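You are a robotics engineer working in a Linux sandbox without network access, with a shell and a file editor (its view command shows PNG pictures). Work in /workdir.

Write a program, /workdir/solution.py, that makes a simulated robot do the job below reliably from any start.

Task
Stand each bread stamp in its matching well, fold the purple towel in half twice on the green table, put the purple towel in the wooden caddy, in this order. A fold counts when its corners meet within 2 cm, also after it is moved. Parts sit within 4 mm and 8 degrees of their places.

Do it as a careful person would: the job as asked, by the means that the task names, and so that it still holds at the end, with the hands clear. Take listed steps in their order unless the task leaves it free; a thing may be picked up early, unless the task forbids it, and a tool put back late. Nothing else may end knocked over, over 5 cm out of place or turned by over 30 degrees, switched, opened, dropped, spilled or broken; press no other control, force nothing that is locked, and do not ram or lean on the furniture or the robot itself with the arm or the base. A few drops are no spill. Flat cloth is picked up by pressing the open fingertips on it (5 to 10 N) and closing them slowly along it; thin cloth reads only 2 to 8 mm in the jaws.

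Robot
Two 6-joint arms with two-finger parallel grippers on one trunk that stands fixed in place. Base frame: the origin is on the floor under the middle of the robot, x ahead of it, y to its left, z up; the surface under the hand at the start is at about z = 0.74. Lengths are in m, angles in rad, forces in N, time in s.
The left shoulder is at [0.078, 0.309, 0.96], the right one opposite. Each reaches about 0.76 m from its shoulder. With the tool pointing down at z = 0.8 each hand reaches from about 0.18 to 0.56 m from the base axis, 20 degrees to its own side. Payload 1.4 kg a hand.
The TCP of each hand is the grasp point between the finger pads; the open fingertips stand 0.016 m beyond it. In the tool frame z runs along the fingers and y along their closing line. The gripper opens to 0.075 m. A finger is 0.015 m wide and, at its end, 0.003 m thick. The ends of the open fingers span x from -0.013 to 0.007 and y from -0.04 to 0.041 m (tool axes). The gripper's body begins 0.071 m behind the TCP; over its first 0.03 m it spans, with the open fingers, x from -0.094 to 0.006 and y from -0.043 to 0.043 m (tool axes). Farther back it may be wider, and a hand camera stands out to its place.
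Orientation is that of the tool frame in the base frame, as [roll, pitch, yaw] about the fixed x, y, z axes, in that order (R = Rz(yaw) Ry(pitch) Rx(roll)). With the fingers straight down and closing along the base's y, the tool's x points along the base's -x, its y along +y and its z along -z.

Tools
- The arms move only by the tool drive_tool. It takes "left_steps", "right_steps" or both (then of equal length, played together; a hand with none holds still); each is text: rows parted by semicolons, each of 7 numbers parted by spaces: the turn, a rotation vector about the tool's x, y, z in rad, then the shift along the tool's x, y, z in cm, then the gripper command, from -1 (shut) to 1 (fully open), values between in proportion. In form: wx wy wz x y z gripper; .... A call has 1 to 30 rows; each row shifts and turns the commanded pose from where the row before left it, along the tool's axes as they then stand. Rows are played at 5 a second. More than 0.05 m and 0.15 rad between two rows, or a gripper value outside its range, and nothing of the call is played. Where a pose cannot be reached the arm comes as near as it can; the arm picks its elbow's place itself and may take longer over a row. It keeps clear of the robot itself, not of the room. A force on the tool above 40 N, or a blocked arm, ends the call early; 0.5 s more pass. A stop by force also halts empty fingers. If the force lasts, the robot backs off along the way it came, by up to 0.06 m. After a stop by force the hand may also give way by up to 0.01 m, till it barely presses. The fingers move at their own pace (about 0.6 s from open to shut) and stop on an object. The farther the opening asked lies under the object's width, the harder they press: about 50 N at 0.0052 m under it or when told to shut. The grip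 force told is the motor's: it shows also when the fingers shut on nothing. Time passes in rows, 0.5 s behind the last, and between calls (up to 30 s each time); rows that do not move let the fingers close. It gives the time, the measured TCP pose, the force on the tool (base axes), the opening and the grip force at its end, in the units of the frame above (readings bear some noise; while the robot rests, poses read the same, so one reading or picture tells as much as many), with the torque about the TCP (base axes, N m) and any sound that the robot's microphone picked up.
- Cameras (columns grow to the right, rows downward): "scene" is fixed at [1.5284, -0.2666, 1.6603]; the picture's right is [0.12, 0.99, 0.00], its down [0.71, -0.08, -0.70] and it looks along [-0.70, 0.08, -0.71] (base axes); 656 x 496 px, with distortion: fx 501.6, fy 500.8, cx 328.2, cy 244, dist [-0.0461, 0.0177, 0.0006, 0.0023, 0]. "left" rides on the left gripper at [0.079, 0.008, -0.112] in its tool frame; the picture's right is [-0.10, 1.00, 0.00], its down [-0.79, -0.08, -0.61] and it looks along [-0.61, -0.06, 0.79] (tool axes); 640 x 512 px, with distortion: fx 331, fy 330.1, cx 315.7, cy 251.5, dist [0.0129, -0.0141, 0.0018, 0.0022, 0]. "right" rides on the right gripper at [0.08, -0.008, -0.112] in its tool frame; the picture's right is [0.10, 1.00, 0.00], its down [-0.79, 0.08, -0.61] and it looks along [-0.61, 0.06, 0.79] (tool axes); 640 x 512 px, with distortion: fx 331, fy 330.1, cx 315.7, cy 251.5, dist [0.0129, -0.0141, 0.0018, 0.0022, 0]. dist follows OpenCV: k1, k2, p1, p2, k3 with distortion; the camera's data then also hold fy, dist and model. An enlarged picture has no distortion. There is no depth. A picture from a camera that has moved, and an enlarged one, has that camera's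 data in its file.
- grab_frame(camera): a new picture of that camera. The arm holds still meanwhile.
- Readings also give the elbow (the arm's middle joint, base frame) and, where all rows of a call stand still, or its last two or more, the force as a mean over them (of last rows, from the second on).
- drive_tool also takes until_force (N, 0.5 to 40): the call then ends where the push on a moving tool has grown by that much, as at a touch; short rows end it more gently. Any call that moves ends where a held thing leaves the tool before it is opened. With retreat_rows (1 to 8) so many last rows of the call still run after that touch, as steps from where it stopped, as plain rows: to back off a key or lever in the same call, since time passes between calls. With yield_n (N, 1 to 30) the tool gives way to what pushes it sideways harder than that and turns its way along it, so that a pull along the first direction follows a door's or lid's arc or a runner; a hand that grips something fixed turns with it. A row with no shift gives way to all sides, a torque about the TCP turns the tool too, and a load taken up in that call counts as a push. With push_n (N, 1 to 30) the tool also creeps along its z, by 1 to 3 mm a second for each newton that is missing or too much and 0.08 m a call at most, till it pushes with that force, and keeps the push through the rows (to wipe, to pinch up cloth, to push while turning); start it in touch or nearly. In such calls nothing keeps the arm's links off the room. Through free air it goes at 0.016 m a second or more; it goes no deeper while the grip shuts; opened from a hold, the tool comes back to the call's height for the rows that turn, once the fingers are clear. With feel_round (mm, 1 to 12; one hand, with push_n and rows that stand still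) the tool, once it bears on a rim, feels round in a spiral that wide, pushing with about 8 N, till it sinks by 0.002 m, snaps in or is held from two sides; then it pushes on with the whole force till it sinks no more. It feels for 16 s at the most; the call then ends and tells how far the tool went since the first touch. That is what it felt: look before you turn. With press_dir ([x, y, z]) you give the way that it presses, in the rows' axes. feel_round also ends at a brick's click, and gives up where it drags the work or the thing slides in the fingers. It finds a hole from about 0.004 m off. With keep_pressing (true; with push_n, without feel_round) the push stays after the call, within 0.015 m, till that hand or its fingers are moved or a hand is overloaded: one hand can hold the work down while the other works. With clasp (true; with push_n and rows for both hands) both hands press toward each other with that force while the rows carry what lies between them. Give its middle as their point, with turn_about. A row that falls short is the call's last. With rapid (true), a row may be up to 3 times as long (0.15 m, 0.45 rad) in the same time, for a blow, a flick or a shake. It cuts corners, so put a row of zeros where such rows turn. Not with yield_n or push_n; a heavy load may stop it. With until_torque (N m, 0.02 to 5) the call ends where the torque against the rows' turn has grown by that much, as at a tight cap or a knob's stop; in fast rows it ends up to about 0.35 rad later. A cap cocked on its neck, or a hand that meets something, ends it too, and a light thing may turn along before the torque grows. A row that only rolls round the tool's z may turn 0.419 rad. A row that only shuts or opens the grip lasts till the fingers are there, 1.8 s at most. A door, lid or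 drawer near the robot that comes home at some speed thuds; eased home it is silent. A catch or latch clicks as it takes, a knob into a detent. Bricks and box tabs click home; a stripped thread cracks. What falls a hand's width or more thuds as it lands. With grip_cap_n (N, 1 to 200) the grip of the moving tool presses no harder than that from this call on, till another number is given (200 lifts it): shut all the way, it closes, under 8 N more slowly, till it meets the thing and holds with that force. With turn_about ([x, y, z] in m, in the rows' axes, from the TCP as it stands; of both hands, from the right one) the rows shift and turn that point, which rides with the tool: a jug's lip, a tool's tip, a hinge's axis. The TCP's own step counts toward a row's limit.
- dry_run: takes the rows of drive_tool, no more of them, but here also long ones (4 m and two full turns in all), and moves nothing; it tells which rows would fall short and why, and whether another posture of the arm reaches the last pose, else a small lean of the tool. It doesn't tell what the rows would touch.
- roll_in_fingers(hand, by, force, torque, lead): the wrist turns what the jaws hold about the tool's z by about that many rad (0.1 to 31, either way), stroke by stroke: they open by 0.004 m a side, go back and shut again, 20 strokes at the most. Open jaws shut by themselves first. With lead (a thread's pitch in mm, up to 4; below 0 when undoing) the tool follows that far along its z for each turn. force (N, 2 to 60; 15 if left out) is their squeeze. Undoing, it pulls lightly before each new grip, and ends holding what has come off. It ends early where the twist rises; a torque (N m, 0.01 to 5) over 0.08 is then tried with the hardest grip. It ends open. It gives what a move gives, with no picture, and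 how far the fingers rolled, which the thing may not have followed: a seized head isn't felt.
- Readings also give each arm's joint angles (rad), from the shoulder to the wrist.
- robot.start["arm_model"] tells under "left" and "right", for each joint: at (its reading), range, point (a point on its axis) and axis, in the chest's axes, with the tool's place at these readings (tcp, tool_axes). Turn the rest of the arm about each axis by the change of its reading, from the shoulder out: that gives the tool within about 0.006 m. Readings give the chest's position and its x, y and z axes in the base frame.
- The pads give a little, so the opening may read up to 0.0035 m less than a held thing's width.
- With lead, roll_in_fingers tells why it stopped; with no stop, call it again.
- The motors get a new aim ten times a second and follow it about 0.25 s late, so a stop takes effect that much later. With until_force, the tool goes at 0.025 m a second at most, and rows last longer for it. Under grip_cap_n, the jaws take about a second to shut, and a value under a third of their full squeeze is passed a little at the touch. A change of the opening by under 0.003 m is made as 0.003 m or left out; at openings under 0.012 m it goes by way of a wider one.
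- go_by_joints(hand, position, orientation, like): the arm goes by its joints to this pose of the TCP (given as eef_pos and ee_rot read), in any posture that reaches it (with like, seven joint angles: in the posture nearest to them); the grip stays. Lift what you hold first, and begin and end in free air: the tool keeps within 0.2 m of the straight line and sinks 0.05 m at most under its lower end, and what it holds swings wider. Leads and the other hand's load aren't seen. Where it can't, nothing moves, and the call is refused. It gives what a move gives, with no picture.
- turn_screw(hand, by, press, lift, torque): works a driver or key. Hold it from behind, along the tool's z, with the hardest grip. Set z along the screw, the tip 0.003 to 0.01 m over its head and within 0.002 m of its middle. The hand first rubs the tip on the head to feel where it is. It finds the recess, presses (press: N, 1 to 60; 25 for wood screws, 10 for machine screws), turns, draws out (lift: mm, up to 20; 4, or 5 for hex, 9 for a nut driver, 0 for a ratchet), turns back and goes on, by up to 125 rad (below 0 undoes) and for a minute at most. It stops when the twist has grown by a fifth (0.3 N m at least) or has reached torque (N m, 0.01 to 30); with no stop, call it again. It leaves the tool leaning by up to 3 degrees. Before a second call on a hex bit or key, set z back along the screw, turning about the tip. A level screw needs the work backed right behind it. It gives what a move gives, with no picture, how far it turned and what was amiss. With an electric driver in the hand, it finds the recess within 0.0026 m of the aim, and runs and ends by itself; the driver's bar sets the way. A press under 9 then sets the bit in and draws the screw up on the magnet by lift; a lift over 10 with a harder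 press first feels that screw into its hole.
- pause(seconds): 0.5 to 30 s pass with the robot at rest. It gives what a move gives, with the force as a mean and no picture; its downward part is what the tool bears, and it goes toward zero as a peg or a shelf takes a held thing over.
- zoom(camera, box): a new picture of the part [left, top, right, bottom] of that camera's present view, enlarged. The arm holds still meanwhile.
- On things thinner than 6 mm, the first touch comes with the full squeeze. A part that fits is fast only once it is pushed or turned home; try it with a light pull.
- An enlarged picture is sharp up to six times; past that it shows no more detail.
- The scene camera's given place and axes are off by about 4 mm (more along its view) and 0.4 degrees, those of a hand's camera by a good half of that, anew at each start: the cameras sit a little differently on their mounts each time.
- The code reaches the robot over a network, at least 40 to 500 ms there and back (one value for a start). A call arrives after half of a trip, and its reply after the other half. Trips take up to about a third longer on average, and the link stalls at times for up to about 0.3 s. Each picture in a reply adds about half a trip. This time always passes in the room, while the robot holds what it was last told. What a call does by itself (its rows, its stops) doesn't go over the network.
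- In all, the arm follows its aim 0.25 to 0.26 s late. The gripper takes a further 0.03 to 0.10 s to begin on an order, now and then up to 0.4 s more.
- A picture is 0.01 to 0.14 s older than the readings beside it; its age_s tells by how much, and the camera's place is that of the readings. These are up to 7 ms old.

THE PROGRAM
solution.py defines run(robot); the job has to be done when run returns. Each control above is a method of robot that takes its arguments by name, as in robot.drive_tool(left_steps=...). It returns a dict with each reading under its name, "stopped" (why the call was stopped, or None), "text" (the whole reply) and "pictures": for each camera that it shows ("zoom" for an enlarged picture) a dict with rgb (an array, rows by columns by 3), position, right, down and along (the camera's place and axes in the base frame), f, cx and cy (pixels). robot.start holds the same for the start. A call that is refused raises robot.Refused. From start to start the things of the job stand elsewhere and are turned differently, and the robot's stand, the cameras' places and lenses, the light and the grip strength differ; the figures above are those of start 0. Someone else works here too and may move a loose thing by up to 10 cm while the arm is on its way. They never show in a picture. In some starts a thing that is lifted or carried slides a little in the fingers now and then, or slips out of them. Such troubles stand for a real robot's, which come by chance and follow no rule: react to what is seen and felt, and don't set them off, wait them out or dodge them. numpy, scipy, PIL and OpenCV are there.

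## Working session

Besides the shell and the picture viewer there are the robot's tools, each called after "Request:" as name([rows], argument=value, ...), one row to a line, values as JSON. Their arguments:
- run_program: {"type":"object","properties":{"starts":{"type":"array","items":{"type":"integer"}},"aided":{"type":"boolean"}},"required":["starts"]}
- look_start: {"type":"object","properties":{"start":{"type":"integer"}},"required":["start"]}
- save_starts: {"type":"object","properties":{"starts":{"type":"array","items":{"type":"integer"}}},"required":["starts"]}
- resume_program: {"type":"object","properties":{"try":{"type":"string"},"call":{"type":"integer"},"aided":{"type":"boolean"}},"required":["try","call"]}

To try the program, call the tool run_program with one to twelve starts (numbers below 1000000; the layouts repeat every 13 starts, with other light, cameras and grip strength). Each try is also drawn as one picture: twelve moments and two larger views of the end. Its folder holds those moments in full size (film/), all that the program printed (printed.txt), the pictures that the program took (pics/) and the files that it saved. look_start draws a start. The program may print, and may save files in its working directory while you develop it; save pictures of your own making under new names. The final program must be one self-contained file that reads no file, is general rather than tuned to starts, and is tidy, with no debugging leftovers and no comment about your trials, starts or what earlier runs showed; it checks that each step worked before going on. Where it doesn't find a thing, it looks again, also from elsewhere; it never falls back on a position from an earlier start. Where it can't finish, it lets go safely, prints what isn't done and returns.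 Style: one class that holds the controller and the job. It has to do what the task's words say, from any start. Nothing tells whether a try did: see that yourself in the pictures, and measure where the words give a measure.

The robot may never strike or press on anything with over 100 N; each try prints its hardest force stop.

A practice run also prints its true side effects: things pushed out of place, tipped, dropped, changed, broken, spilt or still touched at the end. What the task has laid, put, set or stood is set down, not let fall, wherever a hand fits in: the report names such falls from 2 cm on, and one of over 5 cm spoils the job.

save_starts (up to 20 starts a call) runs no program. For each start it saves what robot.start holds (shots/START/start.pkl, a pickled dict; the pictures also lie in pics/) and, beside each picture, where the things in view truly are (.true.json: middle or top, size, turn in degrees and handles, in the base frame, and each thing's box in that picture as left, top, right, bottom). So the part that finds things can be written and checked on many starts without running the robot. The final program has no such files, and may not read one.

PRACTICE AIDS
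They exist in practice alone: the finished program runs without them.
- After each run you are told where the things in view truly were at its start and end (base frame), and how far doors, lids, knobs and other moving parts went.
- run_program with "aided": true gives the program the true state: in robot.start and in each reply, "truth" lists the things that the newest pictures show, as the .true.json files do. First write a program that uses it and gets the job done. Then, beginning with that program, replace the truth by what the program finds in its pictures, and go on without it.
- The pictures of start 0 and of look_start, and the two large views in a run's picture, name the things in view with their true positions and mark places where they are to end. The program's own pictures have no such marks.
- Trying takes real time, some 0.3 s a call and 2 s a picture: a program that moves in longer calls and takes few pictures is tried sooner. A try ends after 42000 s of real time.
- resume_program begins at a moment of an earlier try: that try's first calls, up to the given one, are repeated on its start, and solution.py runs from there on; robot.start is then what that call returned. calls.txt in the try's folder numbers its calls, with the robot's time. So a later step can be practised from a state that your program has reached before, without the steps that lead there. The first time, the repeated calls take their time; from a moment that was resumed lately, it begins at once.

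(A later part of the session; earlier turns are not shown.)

```bash
cd /workdir; ls; wc -l src/*.py solution.py; ls runs | tail -20
```

```text
dev
log.txt
old
pics
points.txt
runs
shots
solution.py
src
start0
trials.lock
trials.txt
v
    47 src/a_clear.py
   565 src/a_head.py
   115 src/a_stamps.py
   228 src/b_job.py
   116 src/c_a_stamps.py
   256 src/c_b_stamps.py
   443 src/c_towel.py
   137 src/dev_tail.py
    10 src/e66.py
     2 src/e80.py
    10 src/e81.py
     3 src/e82.py
    23 src/e83.py
    23 src/e84.py
    38 src/e85.py
     7 src/e86.py
    29 src/e87.py
    19 src/e88.py
     5 src/e89.py
    20 src/e90.py
    31 src/e91.py
     4 src/e92.py
    26 src/e93.py
    20 src/e94.py
    23 src/e95.py
    18 src/e96.py
     4 src/e97.py
    27 src/e98.py
    22 src/e99.py
    10 src/release.py
     0 src/x_cloth.py
  1927 solution.py
  4208 total
197_start1055
198_start1055
199_start1055
200_start1055
201_start1055
202_start1055
203_start1055
204_start1055
205_start1060
205_start1061
205_start1062
205_start1063
205_start1064
205_start1065
206_start1067
206_start1068
206_start1069
206_start1070
206_start1071
206_start1072
```

```bash
cd /workdir; cat src/c_towel.py
```

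```text
    # ---- handling cloth

    def tip(self, hand):
        return fingertips(*self.pose(hand))

    def leaning(self, hand, point, axes, way, *rest, **named):
        """The step to a point with the fingers leaned toward a way as little as the arm's reach allows."""
        for lean in np.arange(0, 1.2, 0.02):
            step = tips_at(point, turn(lean * np.cross(way, Z)) @ axes, *rest, **named)
            if self.room(hand, *step[:2]) > 0.06:
                return step
        raise Trouble(f"the {hand} hand can't reach {point.round(2)}")

    def reaching(self, hand, point, axes, *rest, **named):
        return self.leaning(hand, point, axes, unit(flat(point) - flat(shoulder(hand))), *rest, **named)

    def holds_cloth(self, hand):
        return self.goal[hand].opening == 0 and 0.0012 < self.width(hand) < 0.02

    def check_hold(self, *hands):
        if not all(map(self.holds_cloth, hands)):
            raise Trouble("the towel is not in the fingers")

    def pinch(self, spots, axes, cant, push=8):
        """Presses both hands' open fingertips on the cloth, with the jaws' line sloped by cant more than usual, and closes them along it."""
        aims, misses = dict(spots), dict.fromkeys(SIDE, 0)
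        axes = {hand: axes[hand] @ turn((JAW_CANT[hand] + cant) * X) for hand in SIDE}

        def at(hand, height, *rest, **named):
            return tips_at(aims[hand] + height * Z, axes[hand], *rest, **named)

        for _ in range(3):
            aims = {hand: aims[hand] - misses[hand] for hand in SIDE}
            self.lead({hand: [at(hand, 0.015, 0.04, 0), at(hand, 0.006), at(hand, -0.001, 0.04, 4, 2)] for hand in SIDE})
            misses = {hand: flat(self.tip(hand)) - spots[hand] for hand in SIDE}
            self.note(misses=list(misses.values()))
            if max(abs(misses[hand] @ axes[hand][:, 1]) for hand in SIDE) < 0.0025:
                break
        aims = {hand: aims[hand] + (self.tip(hand)[2] + 0.001 - aims[hand][2]) * Z for hand in SIDE}  # the push counts from the touch
        self.note(touch=[aims[hand][2] - TABLE_Z for hand in SIDE])
        self.drive({hand: [Step(opening=max(0.017, self.width(hand)), push=push), at(hand, -0.001, 0.017, rows=6)] for hand in SIDE})
        self.note(cant=cant, now=[self.pose(hand)[1][2, 1] for hand in SIDE])
        self.drive({hand: [at(hand, -0.001, 0.0, push), Step(rows=3)] for hand in SIDE}, grip_cap_n=40)
        self.note(w=[self.width(hand) for hand in SIDE], grip=[self.reading[hand + '_grip_force'] for hand in SIDE])
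        for _ in range(3):
            weak = [hand for hand in SIDE if self.reading[hand + "_grip_force"] < 10]
            if weak:
                self.drive({hand: [tips_at(flat(self.tip(hand)), axes[hand], push=0)] for hand in SIDE})
                self.drive({hand: [Step(opening=self.width(hand) + 0.004), Step(opening=0.0), Step(rows=2)] for hand in weak})
                self.note(w=[self.width(hand) for hand in SIDE], grip=[self.reading[hand + '_grip_force'] for hand in SIDE])

    def slide(self, hand, points, angles, push, jaws=None, opening=FULL_OPENING, exact=None):
        """Presses the open fingertips on cloth and leads it through these points, turned by these angles.

        The jaws may be wanted along a given line, and the length of the slide may be wanted exact along another.
        """
        azimuths = np.arange(0, 2 * np.pi, 0.1) if jaws is None else heading(jaws) + np.array([-1, 1]) * np.pi / 2
        spins, choices = np.array([turn(angle * Z) for angle in angles]), []
        for azimuth, tilt in product(azimuths, np.arange(-0.6, 0.81, 0.1)):
            axes = spins @ tool_axes(azimuth, tilt)
            positions = points - axes @ FINGERTIP
            room, rolls = self.room(hand, positions + 0.03 * Z, axes).min(), self.joints(hand, positions, axes)[:, 5]
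            if room > 0.02 and abs(np.diff(rolls)).max() < 2:
                choices.append((abs(tilt) + 20 * max(0, 0.15 - room) + 0.05 * abs(rolls).max(), positions, axes))
        for _, positions, axes in sorted(choices, key=lambda choice: choice[0]):
            if hand_gaps(positions + 0.005 * Z, axes, opening, self.bodies()).min() > 0.006:
                break
        else:
            raise Trouble(f"the {hand} hand can't slide the towel there")
        leg = points[-1] - points[-2]
        positions[-1] += leg * min(0.3, 0.009 / (np.linalg.norm(leg) + 1e-9))  # as far as the soft joints trail
        steps = [Step(*pose) for pose in zip(positions, axes)]
        self.note(slide=axes[0][:, 2], jaws=axes[0][:, 1], shift=points[-1] - points[0], angle=angles[-1])
        self.travel(hand, Step(positions[0] + 0.035 * Z, axes[0], opening))
        self.lead({hand: [Step(positions[0] + 0.012 * Z), steps[0]._replace(push=push, rows=3)]}, 0.03)
        end = self.tip(hand) + points[-1] - points[0]
        self.lead({hand: [*steps[1:], Step(rows=1)]}, 0.03)
        for _ in range(0 if exact is None else 4):
            way = exact * np.sign(leg @ exact)
            lack = (end - self.tip(hand)) @ way + 0.002  # the cloth yields before it follows
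            self.note(lack=lack)
            if lack < 0.0012:
                break
            self.lead({hand: [Step(self.goal[hand].position + (lack + 0.001) * way, rows=2)]})
        self.lead({hand: [Step(self.pose(hand)[0], push=0, rows=2), Step(self.pose(hand)[0] + 0.04 * Z)]}, 0.03)
        self.travel(hand, Step(*self.rest_pose(hand), FULL_OPENING))

    # ---- finding the towel

    def towel_views(self, middle, width):
        """Views in which to look for the towel, each with its middle: around a point, all over its side of the table, and from a hand."""
        yield self.scene_view(middle, width), middle
        middle = self.table_corner + [0.2, 0.36, 0]
        yield self.scene_view(middle, 1.1), middle
        view = self.look_at(RIGHT, middle, 0.5)
        self.park(RIGHT)
        yield view, middle

    def find_towel(self):
        """The open towel's middle and the directions of its sides, from its far edge."""
        for view, middle in self.towel_views(self.table_corner + [0.2, 0.28, 0], 0.75):
            points = towel_points(view, middle)
            if len(points) > 0.55 * TOWEL_WIDTH * TOWEL_LENGTH * 1e6 and wholly_seen(view, points):
                far_left, far_right = corner_of(points, X + Y), corner_of(points, X - Y)
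                along = unit(far_left - far_right)
                across = np.cross(along, Z)
                whole = np.linalg.norm(far_left - far_right) > TOWEL_LENGTH - 0.015
                far = (far_left + far_right) / 2 if whole else far_left - TOWEL_LENGTH / 2 * along
                return Record(middle=far - TOWEL_WIDTH / 2 * across, across=across, along=along, whole=whole)
        raise Trouble("the towel is not seen lying open")

    def find_folded(self, middle, width, way, height=0.003):
        """The rectangle around the folded towel."""
        for view, middle in self.towel_views(middle, width):
            points = towel_points(view, middle, height)
            points = points[points[:, 1] > self.table_corner[1]]
            if len(points) > 0.12 * TOWEL_WIDTH * TOWEL_LENGTH * 1e6 and wholly_seen(view, points):
                return rectangle_of(points, way)
        raise Trouble("the towel is not seen")

    def find_strip(self):
        """The once folded towel. Its right end may hang over the table's edge, so it is measured from its left end."""
        strip = self.find_folded(self.table_corner + [0.1, 0.29, 0], 0.7, Y)
        if strip.breadth > 0.2 or strip.length < 0.3:
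            raise Trouble("the towel does not lie folded once")
        strip.middle, strip.length = strip.middle + (strip.length - STRIP_LENGTH) / 2 * strip.along, STRIP_LENGTH
        return strip

    def find_packet(self, height=0.008):
        """The twice folded towel, whose length points to its loop."""
        packet = self.find_folded(self.packet.middle, 0.5, self.packet.along, height)
        if packet.breadth > 0.22 or packet.length > 0.3:
            raise Trouble("the towel does not lie folded twice")
        self.packet = packet
        return packet

    # ---- folding

    def drag_towel(self, towel, shift):
        """Slides the open towel by the side that leads."""
        spots = [towel.middle + (TOWEL_LENGTH / 2 - 0.05) * np.sign(shift @ towel.along) * towel.along + part * towel.across
                 for part in np.arange(-0.11, 0.111, 0.01)]
        for spot in sorted(spots, key=lambda spot: -unit(spot - towel.middle) @ shift):
            ends = np.array([spot, spot + shift])
            if ends[:, 0].min() > self.table_corner[0] + 0.035:
                with suppress(Trouble):
                    return self.slide(RIGHT, ends - 0.002 * Z, [0, 0], 5, towel.along, 0.05)
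        raise Trouble("the towel can't be slid within reach")

    def middle_spots(self, towel, shift=0):
        return {hand: towel.middle + shift + SIDE[hand] * (TOWEL_LENGTH / 2 - HEM_INSET[hand]) * towel.along for hand in SIDE}

    def middle_axes(self, hand, towel, spot):
        """How a hand takes the open towel at a spot; the left one has to lean for it. Jaws set askew make the halves hang true."""
        way = turn(0.2 * Z) @ -towel.along
        return self.leaning(hand, spot + 0.03 * Z - 0.004 * towel.along, tool_axes(heading(way), 0), way).axes

    def middle_lean(self, towel, shift=0):
        """How far the hands would lean to take the open towel, if that can be done well within the table's edges."""
        spots = self.middle_spots(towel, shift)
        if all(((spot - self.table_corner)[:2] > [0.045, 0.08]).all() for spot in spots.values()):
            with suppress(Trouble):
                return max(np.arccos(-self.middle_axes(hand, towel, spot)[2, 2]) for hand, spot in spots.items())
        return np.pi

    def towel_within_reach(self):
        """Slides the towel till both hands reach its long middle line."""
        for _ in range(4):
            towel = self.find_towel()
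            self.note(lean=self.middle_lean(towel))
            if towel.whole and self.middle_lean(towel) < 0.53:
                return towel
            aside = self.caddy.t[1] - 0.165 - TOWEL_LENGTH / 2 * towel.along[1] - TOWEL_WIDTH / 2 * abs(towel.across[1]) - towel.middle[1]
            shifts = [aside * Y + ahead * X for ahead in np.arange(-0.07, 0.071, 0.01)]
            self.drag_towel(towel, min(shifts, key=lambda shift: max(0.4, self.middle_lean(towel, shift)) + 2 * abs(shift[0])))
        raise Trouble("the towel does not come within reach")

    def see_middle(self, hand, towel, rough):
        """The spot on the open towel's middle line, as the hand sees it that hovers roughly over it."""
        view = self.hand_view(hand)
        points, outward = towel_points(view, rough, 0.001, (0.25, 0.2)), SIDE[hand] * towel.along
        beside = points[abs((points - rough) @ towel.along + 0.025) < 0.025]
        across = ((beside - rough) @ towel.across).max(initial=0) - TOWEL_WIDTH / 2
        along = (border_of(points, rough - 0.07 * towel.across, outward) - rough) @ outward - HEM_INSET[hand]
        by_stripes = stripes_beside(view, rough, towel.across) - MIDDLE_STRIPE
        self.note(across=across, along=along, stripes=by_stripes)
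        if max(abs(across), abs(along)) > 0.03:
            raise Trouble("the towel is not where it was")
        return rough + next(iter(by_stripes[abs(by_stripes - across) < 0.02]), across) * towel.across + along * outward

    def lifts_evenly(self, hand, towel):
        """Whether a hand has raised the towel in a single ridge along its middle."""
        seen = stripes_beside(self.hand_view(hand), self.tip(hand), towel.across)
        self.note(up=seen, w=self.width(hand), lean=np.arccos(-self.pose(hand)[1][2, 2]), room=self.room(hand, *self.pose(hand)))
        seen = seen[(abs(seen) > 0.012) & (abs(seen) < 0.1)]
        return len(seen) >= 3 and any((abs(seen[:, None] - nearness * PINCHED_STRIPES) < 0.006).any(1).all() for nearness in (1, 1.06, 1.12))

    def take_middle(self, towel, cant):
        """Pinches up the open towel at two spots on its middle line; returns them and the hands' axes."""
        spots = self.middle_spots(towel)
        self.lead(self.swing({hand: tips_at(spots[hand] + 0.03 * Z, self.middle_axes(hand, towel, spots[hand]), 0.04) for hand in SIDE}))
        spots = {hand: self.see_middle(hand, towel, spots[hand]) for hand in SIDE}
        axes = {hand: self.middle_axes(hand, towel, spots[hand]) for hand in SIDE}
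        self.pinch(spots, axes, cant)
        lift = {hand: [tips_at(spots[hand] + 0.02 * Z, axes[hand], push=0, rows=2)] for hand in SIDE}
        if self.drive(lift):
            self.drive(lift)
        return spots, axes

    def flatten(self, towel, spots):
        """Lets go of the open towel and draws its halves apart at both ends, which takes out its ridges."""
        self.lead({hand: [Step(opening=0.03, rows=3), Step(self.goal[hand].position + 0.04 * Z)] for hand in SIDE})
        self.park(*SIDE)
        for way, hand in product((towel.across, -towel.across), SIDE):
            ends = spots[hand] + np.outer([0.06, 0.095], way)
            if ends[:, 0].min() > self.table_corner[0] + 0.02:
                with suppress(Trouble):
                    self.slide(hand, ends - 0.002 * Z, [0, 0], 5, opening=0.03)
                self.raw('RES flat', towel.middle)

    def fold_lengthwise(self):
        """Lifts the towel by its long middle line, so that the halves hang together, and draws it back onto the table."""
        for tries_left, cant in zip(range(4, -1, -1), (0, 0.008, -0.008, 0.016, 0)):
            towel = self.towel_within_reach()
            spots, axes = self.take_middle(towel, cant)
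            if all(self.holds_cloth(hand) and (self.lifts_evenly(hand, towel) or not tries_left) for hand in SIDE):
                break
            print("Flattening the towel: it did not rise in one even ridge.")
            self.flatten(towel, spots)
        self.check_hold(*SIDE)
        self.peek(spots)
        taut = np.linalg.norm(spots[LEFT] - spots[RIGHT]) / 2 + 0.005
        edge = flat([self.table_corner[0], self.caddy.t[1] - 0.408])

        def held(hand, ahead, height, *rest, **named):
            straight = turn(-heading(towel.across) * Z) @ axes[hand]
            return self.leaning(hand, edge + [ahead, SIDE[hand] * taut, height], straight, -Y, *rest, **named)

        self.lead({hand: [held(hand, towel.middle[0] - edge[0] - 0.06, 0.13), held(hand, -0.03, 0.17), held(hand, -0.03, 0.05)] for hand in SIDE}, 0.03)
        self.check_hold(*SIDE)
        self.note(w=[self.width(hand) for hand in SIDE], grip=[self.reading[hand + '_grip_force'] for hand in SIDE])
        self.lead({hand: [held(hand, 0.09, 0.035), held(hand, 0.16, 0.015), held(hand, 0.172, 0.012, 0.024, rows=2),
                          held(hand, 0.19, 0.012, rows=2), held(hand, 0.18, 0.065)] for hand in SIDE}, 0.02)
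        self.park(*SIDE)
        if self.find_strip().breadth > TOWEL_WIDTH / 2 + 0.012:
            raise Trouble("the towel's halves do not meet")

    def see_hem(self, hand, cloth, inward, inset):
        """Points on the cloth's hem, inset from its open side, on that side and on the table's edge, as a hand sees them."""
        rough = cloth.middle - cloth.length / 2 * cloth.along
        edge, open_side = rough - (rough - self.table_corner) @ inward * inward, SIDE[hand] * cloth.across
        point = edge + 0.035 * inward + 0.02 * open_side
        view = self.look_at(hand, point, 0.28, swerve=angle_between(point - shoulder(hand), np.cross(inward, Z)))
        side = border_of(towel_points(view, rough), rough + 0.04 * cloth.along, open_side)
        grip = border_of(towel_points(view, rough, rim=False), side - inset * open_side, -cloth.along)
        found = edge_beside(view, grip - (grip - edge) @ inward * inward, inward)
        self.note(rough=rough, side=side, hem=grip, edge=found)
        self.table_corner = self.table_corner + (found - edge) @ inward * inward
        if abs((grip - rough) @ cloth.along) > 0.03 or abs((side - rough) @ open_side - cloth.breadth / 2) > 0.03:
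            raise Trouble("the towel is not where it was")
        return Record(grip=grip, side=side, edge=found)

    def hem_over_edge(self, hand, find, place, inward, inset):
        """Slides the cloth till its hem juts past the table's edge at this place along it, but not so far as to droop."""
        along = np.cross(inward, Z)
        for slides in range(6):
            cloth = find()
            middle, angle = cloth.middle - cloth.length / 2 * cloth.along, angle_between(cloth.along, inward)
            hem = self.see_hem(hand, cloth, inward, inset) if -0.04 < (middle - self.table_corner) @ inward < 0.11 else None
            grip = hem.grip if hem else middle
            short, aside = (grip - self.table_corner) @ inward + OVERHANG, (middle - self.table_corner) @ along - place
            self.note(length=cloth.length, breadth=cloth.breadth, angle=angle, short=short, aside=aside)
            if hem and abs(angle) < 0.1 and abs(aside) < 0.016 and abs(short) < 0.004 + 0.0005 * slides:
                return cloth, hem
            spot = middle + (0.125 if short > -0.03 else cloth.length - 0.125) * cloth.along
            goal = grip - short * inward - aside * along + turn(angle * Z) @ (spot - grip)
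            self.slide(hand, np.array([spot, goal]), [0, angle], 5, along, 0.06, inward)
        raise Trouble("the towel does not come to the table's edge")

    def scoop(self, hand, edge, inward):
        """Brings one finger up the table's side under the jutting hem and shuts the jaws on all layers; returns the hand's tilt."""
        def lower_tip(out, up, most, opening, **named):
            for lean in np.arange(most, 0, -0.01):
                axes = edge_axes(inward, lean, tilt)
                step = tips_at(edge - out * inward + up * Z + opening / 2 * axes[:, 1], axes, opening, **named)
                if (step.position - axes @ WRIST_TO_TCP - self.error[hand][BASE])[0] > CHEST_CLEAR:
                    break
            return step

        for tilt in np.arange(0.27, 0.9, 0.02):
            around = [lower_tip(0.026, 0.02, 0.4, 0.072), lower_tip(0.025, -0.02, 0.5, 0.072), lower_tip(0.009, -0.027, 0.65, 0.072),
                      lower_tip(0.001, -0.022, 0.7, 0.072)]  # any lower, the finger would catch under the table's top
            up = [lower_tip(0.001, -0.006, 0.7, 0.045), lower_tip(-0.001, 0.004, 0.7, 0.02), Step(rows=1)]
            shut = lower_tip(-0.001, 0.004, 0.7, 0.0, rows=3)
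            if min(self.room(hand, *step[:2]) for step in (*around, shut)) > 0.2:
                break
        self.travel(hand, around[0])
        self.lead({hand: around[1:]}, 0.02)
        self.show(hand, tag=tilt)
        self.lead({hand: up}, 0.01)
        self.drive({hand: [shut, Step(rows=3)]}, grip_cap_n=40)
        self.raw('RES shut', edge)
        self.check_hold(hand)
        return tilt

    def see_tail(self, strip):
        """The loose corner at the strip's left end, as the right hand sees it."""
        rough = strip.middle + strip.length / 2 * strip.along - strip.breadth / 2 * strip.across
        view = self.look_at(RIGHT, rough + 0.03 * strip.across, 0.25, swerve=angle_between(rough - shoulder(RIGHT), X))
        return corner_of(towel_points(view, rough, 0.002, (0.06, 0.06)), strip.along - strip.across)

    def fold_across(self):
        """Takes the strip's right hem by its faces and lays it on the left one."""
        strip, hem = self.hem_over_edge(RIGHT, self.find_strip, 0.1, Y, 0.072)
        tail = self.see_tail(strip)
        if np.linalg.norm(self.see_hem(RIGHT, strip, Y, 0.072).grip - hem.grip) > 0.008:
            raise Trouble("the towel has been moved")
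        along, across, tilt = strip.along, strip.across, self.scoop(RIGHT, hem.edge, Y)
        start = flat(self.tip(RIGHT))
        bite, aside = (hem.edge - hem.grip) @ along, (start - hem.side) @ across

        def held(point, height, lean, *rest, **named):
            return self.leaning(RIGHT, point + height * Z, edge_axes(Y, lean, tilt), X, *rest, **named)

        self.lead({RIGHT: [held(start + 0.005 * along, 0.03, 0.6), held(start + 0.04 * along, 0.08, 0.3), held(start + 0.12 * along, 0.14, 0)]}, 0.03)
        self.check_hold(RIGHT)
        end = tail + (aside + 0.003) * across - (bite - 0.004) * along
        self.lead({RIGHT: [held(end - 0.19 * along, 0.145, -0.35), held(end - 0.11 * along, 0.1, -0.55), held(end - 0.04 * along, 0.045, -0.7)]}, 0.025)
        with suppress(Trouble):  # the scoop can have drawn the strip along
            beside = tail + 0.03 * across
            drawn = (border_of(towel_points(self.hand_view(RIGHT), beside, 0.002, (0.035, 0.035)), beside, along) - tail) @ along
            end = end + drawn * along * (abs(drawn) < 0.025)
            self.note(bite=bite, aside=aside, tail=tail, drawn=drawn, w=self.width(RIGHT))
            self.raw('RES B', tail)
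        self.lead({RIGHT: [held(end - 0.005 * along, 0.028, -0.7), held(end, 0.018, -0.7), Step(rows=1)]}, 0.025)
        self.check_hold(RIGHT)
        self.note(miss=self.tip(RIGHT) - end, w=self.width(RIGHT))
        self.lead({RIGHT: [Step(opening=0.016, rows=3), held(end + 0.032 * along, 0.022, -0.7), held(end + 0.035 * along, 0.1, -0.3)]}, 0.02)
        self.park(RIGHT)
        self.packet = Record(middle=end - 0.1 * along, along=-along)
        self.find_packet()

    # ---- stowing

    def in_compartment(self, x, y, height=0.0):
        return placed(self.caddy, np.array([x, y - 0.036, height]))

    def turn_packet(self):
        """Slides the folded towel to the caddy's side and turns its loop away from the robot."""
        goal, parts = flat([self.table_corner[0] + 0.145, self.caddy.t[1] - 0.25]), np.linspace(0, 1, 7)
        for _ in range(4):
            packet = self.find_packet()
            angle = angle_between(packet.along, X)
            self.note(length=packet.length, breadth=packet.breadth, miss=packet.middle - goal, angle=angle)
            if abs(angle) < 0.3 and np.linalg.norm(packet.middle - goal) < 0.06:
                return
            points = packet.middle + np.c_[np.minimum(1, 3 * parts), parts, parts] * (goal - packet.middle)
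            self.slide(RIGHT, points + 0.003 * Z, parts * (angle + np.clip(0.1 * angle, -0.06, 0.06)), 6)
            self.packet = Record(middle=goal, along=X)
        raise Trouble("the folded towel does not come to the caddy")

    def carry_in(self):
        """Takes the folded towel by its four hems, lifts it till it hangs and lays it in the compartment, loop first.

        It is held near its four loose corners. A swing to the side on the way down spreads out the closed corner, which droops,
        and a last pull leaves no slack that could part the layers.
        """
        self.turn_packet()
        packet, hem = self.hem_over_edge(LEFT, self.find_packet, self.table_corner[1] - self.caddy.t[1] + 0.25, X, 0.055)
        self.follow_caddy(self.scene_view(self.caddy.t, 0.62))
        tilt = self.scoop(LEFT, hem.edge, X)
        start = flat(self.tip(LEFT))
        aside = (hem.side - start) @ packet.across - 0.082

        def held(point, lean):
            return self.reaching(LEFT, point, edge_axes(X, lean, tilt))

        def over(x, y, height, lean=0.7):
            return held(self.in_compartment(x, y + aside, height), lean)

        self.go(held(start + [0.015, 0, 0.04], 0.45), held(start + [0.05, 0, 0.13], 0.55), held(start + [0.1, 0, 0.21], 0.6),
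                held(start + [0.13, 0, 0.285], 0.6), pace=0.028)
        self.check_hold(LEFT)
        self.go(over(0.113, -0.02, 0.285), Step(rows=7), pace=0.028)  # till it stops swinging
        self.check_hold(LEFT)
        self.raw('RES over', self.in_compartment(0.1, -0.09, 0.12))
        self.go(over(0.113, -0.02, 0.23), over(0.075, 0, 0.19), over(0.023, 0.035, 0.14), over(-0.027, 0.05, 0.095), Step(rows=1), pace=0.02)
        self.raw('RES low', self.in_compartment(0, -0.09, 0.05))
        self.go(over(-0.062, 0.03, 0.06), Step(rows=1), over(-0.084, -0.005, 0.03), Step(rows=1), pace=0.02)
        self.packet = Record(middle=self.in_compartment(0, 0), along=X)
        self.raw('RES down', self.in_compartment(0, -0.09, 0.05))
        self.go(Step(opening=0.018, rows=3), over(-0.123, -0.002, 0.042), over(-0.135, 0, 0.12, 0.5), pace=0.02)
        self.park(LEFT)

    def stow_towel(self):
        """Brings the folded towel into the caddy and slides it till it lies between the walls."""
        if not covers(self.caddy, self.packet.middle):
            self.carry_in()
        for slides in range(4):
            goal, packet = self.in_compartment(0, 0), self.find_packet(0.016)
            sides = np.array([packet.length * packet.along, packet.breadth * packet.across])
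            jut = (abs((packet.middle - goal) @ self.caddy.R) + abs(sides @ self.caddy.R).sum(0) / 2)[:2] - COMPARTMENT
            angle = angle_between(packet.along, self.caddy.R[:, 0])
            self.note(length=packet.length, breadth=packet.breadth, miss=packet.middle - goal, angle=angle, jut=jut)
            if jut.max() < 0.005 + 0.004 * slides:
                return
            if slides < 3:
                self.slide(LEFT, np.array([packet.middle, goal]) + 0.011 * Z, [0, 1.1 * angle], 7)
        raise Trouble("the towel does not lie flat in the caddy")

    # ---- the job

    def let_go(self):
        """Sets down what the hands hold, opens them and brings them to rest."""
        self.set_stamp_down()
        holding = [hand for hand in SIDE if self.holds_cloth(hand) and self.tip(hand)[2] > TABLE_Z + 0.04]
        with suppress(Trouble):
            if holding:
                self.drive({hand: [Step(self.goal[hand].position + (TABLE_Z + 0.04 - self.tip(hand)[2]) * Z)] for hand in holding}, until_force=15)
        for hand in SIDE:
            self.clear_hand(hand)
        with suppress(Trouble):
            self.park(*SIDE)

    def attempt(self, step):
        """Does a step of the job, beginning anew after a mishap; returns whether it got done."""
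        for _ in range(3):
            try:
                step()
                return True
            except (Trouble, self.robot.Refused) as trouble:
                print(f"Stopped: {trouble}.")
                self.let_go()
        return False

    def run(self):
        steps = [("finding the caddy", self.calibrate), ("standing the stamps in their wells", self.stand_stamps),
                 ("the towel's first fold", self.fold_lengthwise), ("the towel's second fold", self.fold_across),
                 ("putting the towel in the caddy", self.stow_towel), ("the last check of the stamps", self.stand_stamps)]
        while steps and self.attempt(steps[0][1]):
            steps.pop(0)
        print("Not done: " + ", ".join(name for name, _ in steps) + "." if steps else "Done.")
```

```bash
cd /workdir; cat src/a_head.py | sed -n 1,330p
```

```text
"""Stands five bread stamps in their wells, folds a towel twice and lays it in the caddy.

Things are found by fitting their known shapes to the pictures. The caddy also serves as the
target against which the scene camera and the joints of both arms are calibrated.
Lengths are in m and angles in rad, in the base frame unless a comment says otherwise.
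"""
import re
from collections import namedtuple
from contextlib import suppress
from itertools import product
from types import SimpleNamespace as Record

import cv2
import numpy as np
from scipy.optimize import least_squares
from scipy.spatial.transform import Rotation
from scipy.stats import theilslopes

X, Y, Z = np.eye(3)
TABLE_Z, TABLE_LENGTH = 0.74, 1.2

LEFT, RIGHT = "left", "right"
SIDE = {LEFT: 1, RIGHT: -1}
JOINT_RANGE = np.array([[-2.58, 3.01], [-1.53, 2.05], [0.04, 3.05], [-1.53, 1.53], [0.04, 3.1], [-2.05, 2.05]])
JOINT_STIFFNESS = np.array([80, 80, 80, 10, 10, 10])  # N m per rad
UPPER_ARM, FOREARM = 0.264, np.array([0.245, 0, 0.06])
WRIST_TO_TCP = np.array([0.044, 0, 0.1663])
FINGERTIP = np.array([-0.003, 0, 0.016])
FULL_OPENING = 0.075
CHEST_CLEAR = 0.188  # the least x of a wrist in front of the chest
HAND = np.zeros(3), np.eye(3)  # the tool's pose in its own frame
FINGER_SECTIONS = ((0.016, -0.007, 0.003), (0.008, -0.012, 0.005), (0, -0.018, 0.007), (-0.01, -0.027, 0.01), (-0.02, -0.036, 0.013),
                   (-0.03, -0.047, 0.017), (-0.04, -0.06, 0.022), (-0.052, -0.094, 0.026), (-0.068, -0.094, 0.027))  # z, least x, thickness
FINGER_ENDS = np.array([[0.003, 0.04, 0.016], [0.003, -0.04, 0.016]])  # as a hand's camera sees them, in tool axes

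# The five stamps and their wells go by their colours, from the largest to the smallest.
RED, YELLOW, WHITE, GREEN, BLUE, WOOD, TABLE, BOARD, GREY, PURPLE, SHADED_WOOD, SHADED_TABLE = range(12)
STAMP_NAMES = ("largest", "large", "medium", "small", "smallest")
HEAD_RADIUS = np.array([0.027, 0.0235, 0.02, 0.017, 0.014])
WELLS = np.array([[x, 0.101, 0.008] for x in (-0.1034, -0.0388, 0.0188, 0.0704, 0.1165)])
COMPARTMENT = 0.138, 0.096  # half the length and the breadth of the towel's place in the caddy
TOWEL_WIDTH, TOWEL_LENGTH, STRIP_LENGTH = 0.317, 0.46, 0.465
HOVER = 0.06  # how far from a stamp the open hand stops to look at it
OVERHANG = 0.0175  # how far a hem may jut past the table's edge and still stay level
HEM_INSET = {LEFT: 0.043, RIGHT: 0.046}  # how far from its hems the hands take the open towel
JAW_CANT = {LEFT: 0, RIGHT: 0.009}  # the slope of the jaws' line at which both fingertips bear alike on the open towel
MIDDLE_STRIPE = -0.005  # where the towel's middle stripe runs, across from its middle line
PINCHED_STRIPES = np.array([-0.084, -0.035, 0.025, 0.072])  # where the others run, from fingers that have lifted one even ridge

# Each colour as a chain of regressions on g = log(green), r = log(red) - g and b = log(blue) - g:
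# mean and spread of g; mean, slope on g and spread of r; mean, slopes on g and r, spread of b.
COLOURS = np.float32([
    [3.48, 0.45, 1.30, -0.25, 0.15, -0.37, 0.08, -0.09, 0.12],
    [4.52, 0.45, 0.42, -0.28, 0.07, -1.43, -0.38, -1.64, 0.19],
    [4.89, 0.33, 0.11, -0.16, 0.05, -0.18, 0.00, -1.04, 0.05],
    [4.24, 0.45, -0.67, -0.19, 0.19, -0.85, 0.05, 0.16, 0.12],
    [3.81, 0.45, -0.37, -0.12, 0.17, 0.34, -0.07, -0.52, 0.08],
    [4.71, 0.40, 0.38, -0.33, 0.07, -0.67, -0.10, -1.12, 0.17],
    [5.05, 0.35, -0.25, 0.20, 0.08, -0.21, 0.15, 0.00, 0.07],
    [5.12, 0.22, 0.15, -0.22, 0.04, -0.37, 0.10, -1.57, 0.05],
    [3.65, 0.42, 0.06, 0.01, 0.07, -0.13, 0.05, -0.06, 0.09],
    [4.55, 0.45, 0.44, -0.35, 0.11, 0.40, -0.10, 0.59, 0.08],
    [3.60, 0.35, 0.36, 0.35, 0.16, -0.68, -0.08, 0.00, 0.10],
    [3.60, 0.40, -0.21, -0.16, 0.07, -0.30, 0.00, 0.00, 0.05]])


# A stage of a move: the TCP's pose, the jaws' opening, a downward push in N and the least number of
# rows to take for it. What is None stays as it was.
Step = namedtuple("Step", "position axes opening push rows", defaults=[None] * 5)


# What an arm's readings miss: offsets of its joints, a shift of its base, and a turn and a shift of its camera.
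JOINTS, BASE, CAMERA_TURN, CAMERA_SHIFT = slice(0, 6), slice(6, 9), slice(9, 12), slice(12, 15)
ERROR_SPREAD = np.r_[0.004, 0.004, 0.004, 0.06, 0.04, 0.05, np.repeat([0.05, 0.003], 3), 0.002, 0.002, 0.003]


class Trouble(Exception):
    """A step did not go as planned."""


# ---------------------------------------------------------------- geometry and kinematics

def turn(vector):
    return cv2.Rodrigues(np.asarray(vector, float))[0]


def turn_between(start, end):
    """The rotation vector, in the axes of start, that leads to end."""
    return Rotation.from_matrix(start.T @ end).as_rotvec()


def unit(vector):
    return vector / np.linalg.norm(vector, axis=-1, keepdims=True)


def heading(vector):
    return np.arctan2(vector[1], vector[0])


def level(angle):
    return np.array([np.cos(angle), np.sin(angle), 0])


def angle_between(start, end):
    """The turn about z that leads from one direction to another."""
    return heading(turn(-heading(start) * Z) @ end)


def flat(point):
    return np.array([point[0], point[1], TABLE_Z])


def tool_axes(azimuth, tilt, roll=0.0):
    """Fingers down, then tilted to point toward the azimuth, then rolled about themselves."""
    return turn(azimuth * Z) @ turn(-tilt * Y) @ np.diag([-1.0, 1, -1]) @ turn(roll * Z)


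def edge_axes(inward, lean, tilt):
    """Jaws closing across an edge; the fingers tilt along it and then lean to point inward."""
    along = np.cross(inward, Z)
    return turn(lean * along) @ tool_axes(heading(along), tilt)


def fingertips(position, axes):
    return position + axes @ FINGERTIP


def tips_at(point, axes, *rest, **named):
    """The step that brings the middle of the fingertips to a point."""
    return Step(point - axes @ FINGERTIP, axes, *rest, **named)


def between(start, end, part):
    position, opening, push = (old + part * (new - old) for old, new in
                               ((start.position, end.position), (start.opening, end.opening), (start.push, end.push)))
    return Step(position, start.axes @ turn(part * turn_between(start.axes, end.axes)), opening, push)


def shoulder(hand):
    return np.array([0.06, 0.3 * SIDE[hand], 0.96])


def pose_of(hand, q):
    """The position and axes of the TCP at these joint angles."""
    side = SIDE[hand]
    axes = turn(-side * q[0] * Z)
    position = shoulder(hand) + axes @ (0.02 * X)
    for angle, link in ((q[1], UPPER_ARM * Z), (q[2] - np.pi / 2, FOREARM), (q[3], 0.074 * X)):
        axes = axes @ turn(angle * Y)
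        position = position + axes @ link
    axes = axes @ turn(side * (q[4] - np.pi / 2) * Z) @ turn(-side * q[5] * X) @ turn(np.pi / 2 * Y)
    return position + axes @ WRIST_TO_TCP, axes


def joints_of(hand, position, axes, offsets=0):
    """The joint angles for one pose or many, and the room they leave to their limits (below 0: out of reach)."""
    x, y, z = np.moveaxis(position - axes @ WRIST_TO_TCP - shoulder(hand), -1, 0)
    (_, jaw_x, tool_x), (_, jaw_y, tool_y), (_, jaw_z, tool_z) = np.moveaxis(axes, (-2, -1), (0, 1))
    azimuth = np.arctan2(y, x)
    tool, jaw = (tool_x + 1j * tool_y) / np.exp(1j * azimuth), (jaw_x + 1j * jaw_y) / np.exp(1j * azimuth)
    lean = np.arcsin(np.clip(tool.imag, -1, 1))
    pitch = (np.arctan2(-tool_z, tool.real) + np.pi / 2) % (2 * np.pi) - np.pi / 2
    pitched = (jaw.real + 1j * jaw_z) * np.exp(1j * pitch)
    roll = np.arctan2(pitched.imag, jaw.imag * np.cos(lean) - pitched.real * np.sin(lean))
    out, up = np.hypot(x, y) - 0.02 - 0.074 * np.cos(pitch), z + 0.074 * np.sin(pitch)
    span, fore = np.hypot(out, up), np.linalg.norm(FOREARM)
    bend = np.arccos(np.clip((span ** 2 - UPPER_ARM ** 2 - fore ** 2) / (2 * UPPER_ARM * fore), -1, 1))
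    lift = np.arctan2(out, up) - np.arctan2(fore * np.sin(bend), UPPER_ARM + fore * np.cos(bend))
    elbow, side = bend + np.arctan2(FOREARM[2], FOREARM[0]), SIDE[hand]
    q = np.stack([-side * azimuth, lift, elbow, pitch - lift - elbow + np.pi / 2, np.pi / 2 + side * lean, -side * roll], -1) - offsets
    return q, np.minimum(10 * (UPPER_ARM + fore - span), np.minimum(q - JOINT_RANGE[:, 0], JOINT_RANGE[:, 1] - q).min(-1))


# ---------------------------------------------------------------- shapes
# A body has axes R and an origin t. It consists of cones (x, y, r0, z0, r1, z1, colour) around
# its z and of boxes (two corners, colour). Colour -1 marks a surface of no definite colour.

def lathe(x, y, profile, colours):
    return [(x, y, *profile[i], *profile[i + 1], colour) for i, colour in enumerate(colours)]


def caddy_body(axes, origin):
    cones = []
    for kind, ((x, y, floor), r) in enumerate(zip(WELLS, HEAD_RADIUS)):
        ring = [(r + 0.0043, floor), (r + 0.0043, 0.0246), (r + 0.003, 0.0247), (r + 0.0005, floor)]
        cones += lathe(x, y, ring, [kind] * 3)
    x, y, wall, floor, top = 0.1448, 0.14, 0.0065, 0.008, 0.0288
    walls = [(-x, at, x, at + wall) for at in (-y, 0.062, y - wall)] + [(at, -y, at + wall, y) for at in (-x, x - wall)]
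    boxes = [(-x, -y, 0, x, y, floor, SHADED_WOOD)]
    boxes += [(x0, y0, top - 1e-5, x1, y1, top, WOOD) for x0, y0, x1, y1 in walls]
    boxes += [(x0, y0, floor, x1, y1, top - 1e-5, SHADED_WOOD) for x0, y0, x1, y1 in walls]
    return Record(R=axes, t=origin, cones=np.array(cones), boxes=np.array(boxes))


def board_body(axes, origin):
    return Record(R=axes, t=origin, cones=np.zeros((0, 7)), boxes=np.array([[-0.16, -0.04, 0, 0.16, 0.04, 0.01, BOARD]]))


def beyond_body(corner):
    """All that lies past the table's near and left edges."""
    boxes = [[-9, -9, 0, 0, 9, 1e-4, -1], [-9, TABLE_LENGTH, 0, 9, 9, 1e-4, -1]]
    return Record(R=np.eye(3), t=corner, cones=np.zeros((0, 7)), boxes=np.array(boxes))


def stamp_profile(kind):
    """Radius and height along a stamp, from the ends of its pins to the end of its handle."""
    r = HEAD_RADIUS[kind]
    return np.array([(0, 0), (r - 0.002, 0.0001), (r - 0.002, 0.0099), (r, 0.01), (r, 0.0183), (r, 0.0256), (r, 0.0262),
                     (0.0086, 0.036), (0.0132, 0.0697), (0.0124, 0.0864), (0.0067, 0.092), (0, 0.0921)])


def stamp_body(kind, axes, origin):
    cones = lathe(0, 0, stamp_profile(kind), [-1, -1, -1, WOOD, kind] + [WOOD] * 6)
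    return Record(R=axes, t=origin, cones=np.array(cones), boxes=np.zeros((0, 7)), kind=kind)


def placed(body, points):
    return points @ body.R.T + body.t


def covers(body, points):
    """Whether these points lie over the base of the caddy or over the board."""
    return (abs((points - body.t) @ body.R[:, :2]) < body.boxes[0, 3:5]).all(-1)


def carried(body, start, end):
    """A body as it lies after its holder has moved from one pose to another."""
    spin = end[1] @ start[1].T
    return Record(**{**vars(body), "R": spin @ body.R, "t": end[0] + spin @ (body.t - start[0])})


# ---------------------------------------------------------------- pictures

def make_view(picture):
    """An undistorted picture with its camera (K, R, t) and each pixel's chance of each colour."""
    matrix = np.array([[picture["f"], 0, picture["cx"]], [0, picture.get("fy", picture["f"]), picture["cy"]], [0, 0, 1]])
    rgb = picture["rgb"]
    if picture.get("dist") is not None:
        rgb = cv2.undistort(rgb, matrix, np.array(picture["dist"], float))
    image = cv2.GaussianBlur(rgb.astype(np.float32), (0, 0), 0.7)
    axes = Rotation.from_matrix(np.stack([picture[name] for name in ("right", "down", "along")], 1)).as_matrix()
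    return Record(image=image, chance=colour_chances(image), K=matrix, R=axes, t=np.array(picture["position"], float))


def colour_chances(image):
    """How well each pixel suits each colour, from 0 to 1, after balancing the picture on the table's green."""
    red, green, blue = cv2.split(np.log(image + 6))
    tones = np.array([green, red - green, blue - green])
    table = (tones[0] > 4.3) & (tones[1] < -0.1) & (abs(tones[2] + 0.2) < 0.25)
    if table.mean() > 0.03:
        tones -= 0.7 * (np.median(tones[:, table], axis=1) - COLOURS[TABLE, [0, 2, 5]])[:, None, None]
    chance = []
    for g0, g_spread, r0, r_on_g, r_spread, b0, b_on_g, b_on_r, b_spread in COLOURS:
        g, r, b = tones[0] - g0, tones[1] - r0, tones[2] - b0
        miss = (g / g_spread) ** 2 + ((r - r_on_g * g) / r_spread) ** 2 + ((b - b_on_g * g - b_on_r * r) / b_spread) ** 2
        chance.append((1 + miss / 8) ** -4.5 / (g_spread * r_spread * b_spread) ** 0.7)
    chance = np.array(chance) / sum(chance) * np.clip((image.max(2) - 8) / 20, 0, 1)
    chance[TABLE] += chance[SHADED_TABLE]
    chance[WOOD] += chance[SHADED_WOOD] + 0.3 * (chance[WHITE] + chance[BOARD] + chance[YELLOW])
    chance[SHADED_WOOD] = np.maximum(chance[WOOD], 0.6 * np.clip((70 - image.max(2)) / 30, 0, 1) * (tones[1] > 0.1))
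    return chance


def project(view, points):
    seen = (points - view.t) @ view.R @ view.K.T
    return seen[..., :2] / np.maximum(seen[..., 2:], 1e-3)


def rays(view, pixels):
    return np.concatenate([pixels, np.ones_like(pixels[..., :1])], -1) @ np.linalg.inv(view.K).T @ view.R.T


def on_level(view, pixels, height):
    ray = rays(view, pixels)
    return view.t + ray * (height - view.t[2]) / np.minimum(ray[..., 2:], -1e-6)


def chance_at(view, colour, pixels):
    """The chance of a colour at these pixels; 0 outside the picture."""
    height, width = view.image.shape[:2]
    x, y = np.moveaxis(np.rint(pixels).astype(int), -1, 0)
    return view.chance[colour, y.clip(0, height - 1), x.clip(0, width - 1)] * ((x >= 0) & (x < width) & (y >= 0) & (y < height))


def cast(view, pixels, bodies):
    """Depth, colour and body index (-1: the table) of what these pixels should show."""
    ray = rays(view, pixels)
    depth = (TABLE_Z - view.t[2]) / np.minimum(ray[:, 2], -1e-6)
    colour, owner = np.full(len(ray), TABLE), np.full(len(ray), -1)
    for index, body in enumerate(bodies):
        eye, way = (view.t - body.t) @ body.R, ray @ body.R + 1e-12
        wx, wy, wz = way.T[:, :, None]
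        x, y, r0, z0, r1, z1, colours = body.cones.T
        slope = (r1 - r0) / (z1 - z0)
        dx, dy, radius = eye[0] - x, eye[1] - y, r0 + slope * (eye[2] - z0)
        a, b = wx ** 2 + wy ** 2 - (slope * wz) ** 2, dx * wx + dy * wy - radius * slope * wz
        root = b * b - a * (dx ** 2 + dy ** 2 - radius ** 2)
        hits = (np.array([-1, 1])[:, None, None] * np.sqrt(abs(root)) - b) / a
        part = (eye[2] + hits * wz - z0) / (z1 - z0)
        hits = np.where((root > 0) & (part >= 0) & (part <= 1) & (hits > 0), hits, np.inf).min(0)
        low, high = (body.boxes[:, :3] - eye) / way[:, None], (body.boxes[:, 3:6] - eye) / way[:, None]
        enter, leave = np.minimum(low, high).max(2), np.maximum(low, high).min(2)
        hits = np.hstack([hits, np.where((enter < leave) & (enter > 0), enter, np.inf)])
        nearer = hits.min(1) < depth
        depth[nearer], owner[nearer] = hits.min(1)[nearer], index
        colour[nearer] = np.r_[colours, body.boxes[:, 6]][hits.argmin(1)[nearer]]
    return depth, colour, owner


def outline(view, body):
    """Points on a body's rims, level edges and silhouette, and their tangents, in its own frame."""
    eye = (view.t - body.t) @ body.R
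    gap = 4 * max(np.linalg.norm(eye), 0.15) / view.K[0, 0]
    points, tangents, lines = [], [], []
    for x, y, r0, z0, r1, z1, _ in body.cones:
        middle = np.array([x, y, 0])
        for radius, z in [(r0, z0), (r1, z1)] if z1 < z0 else [(r0, z0)]:
            angles = np.linspace(0, 2 * np.pi, int(2 * np.pi * radius / gap), endpoint=False)
            around = np.c_[np.cos(angles), np.sin(angles), 0 * angles]
            points.append(middle + radius * around + z * Z)
            tangents.append(np.cross(Z, around))
        grazing = (r0 + (r1 - r0) * (eye[2] - z0) / (z1 - z0)) / np.hypot(eye[0] - x, eye[1] - y)
        if abs(grazing) < 1 and abs(z1 - z0) > 0.002:
            for angle in heading(eye - middle) + np.array([1, -1]) * np.arccos(grazing):
                lines.append((middle + r0 * level(angle) + z0 * Z, middle + r1 * level(angle) + z1 * Z))
    for x0, y0, z0, x1, y1, z1, _ in body.boxes:
        for z in (z0, z1) if z1 - z0 > 0.001 else ():
            corners = np.array([[x0, y0, z], [x1, y0, z], [x1, y1, z], [x0, y1, z]])
            lines += zip(corners, np.roll(corners, 1, 0))
    for start, end in lines:
```

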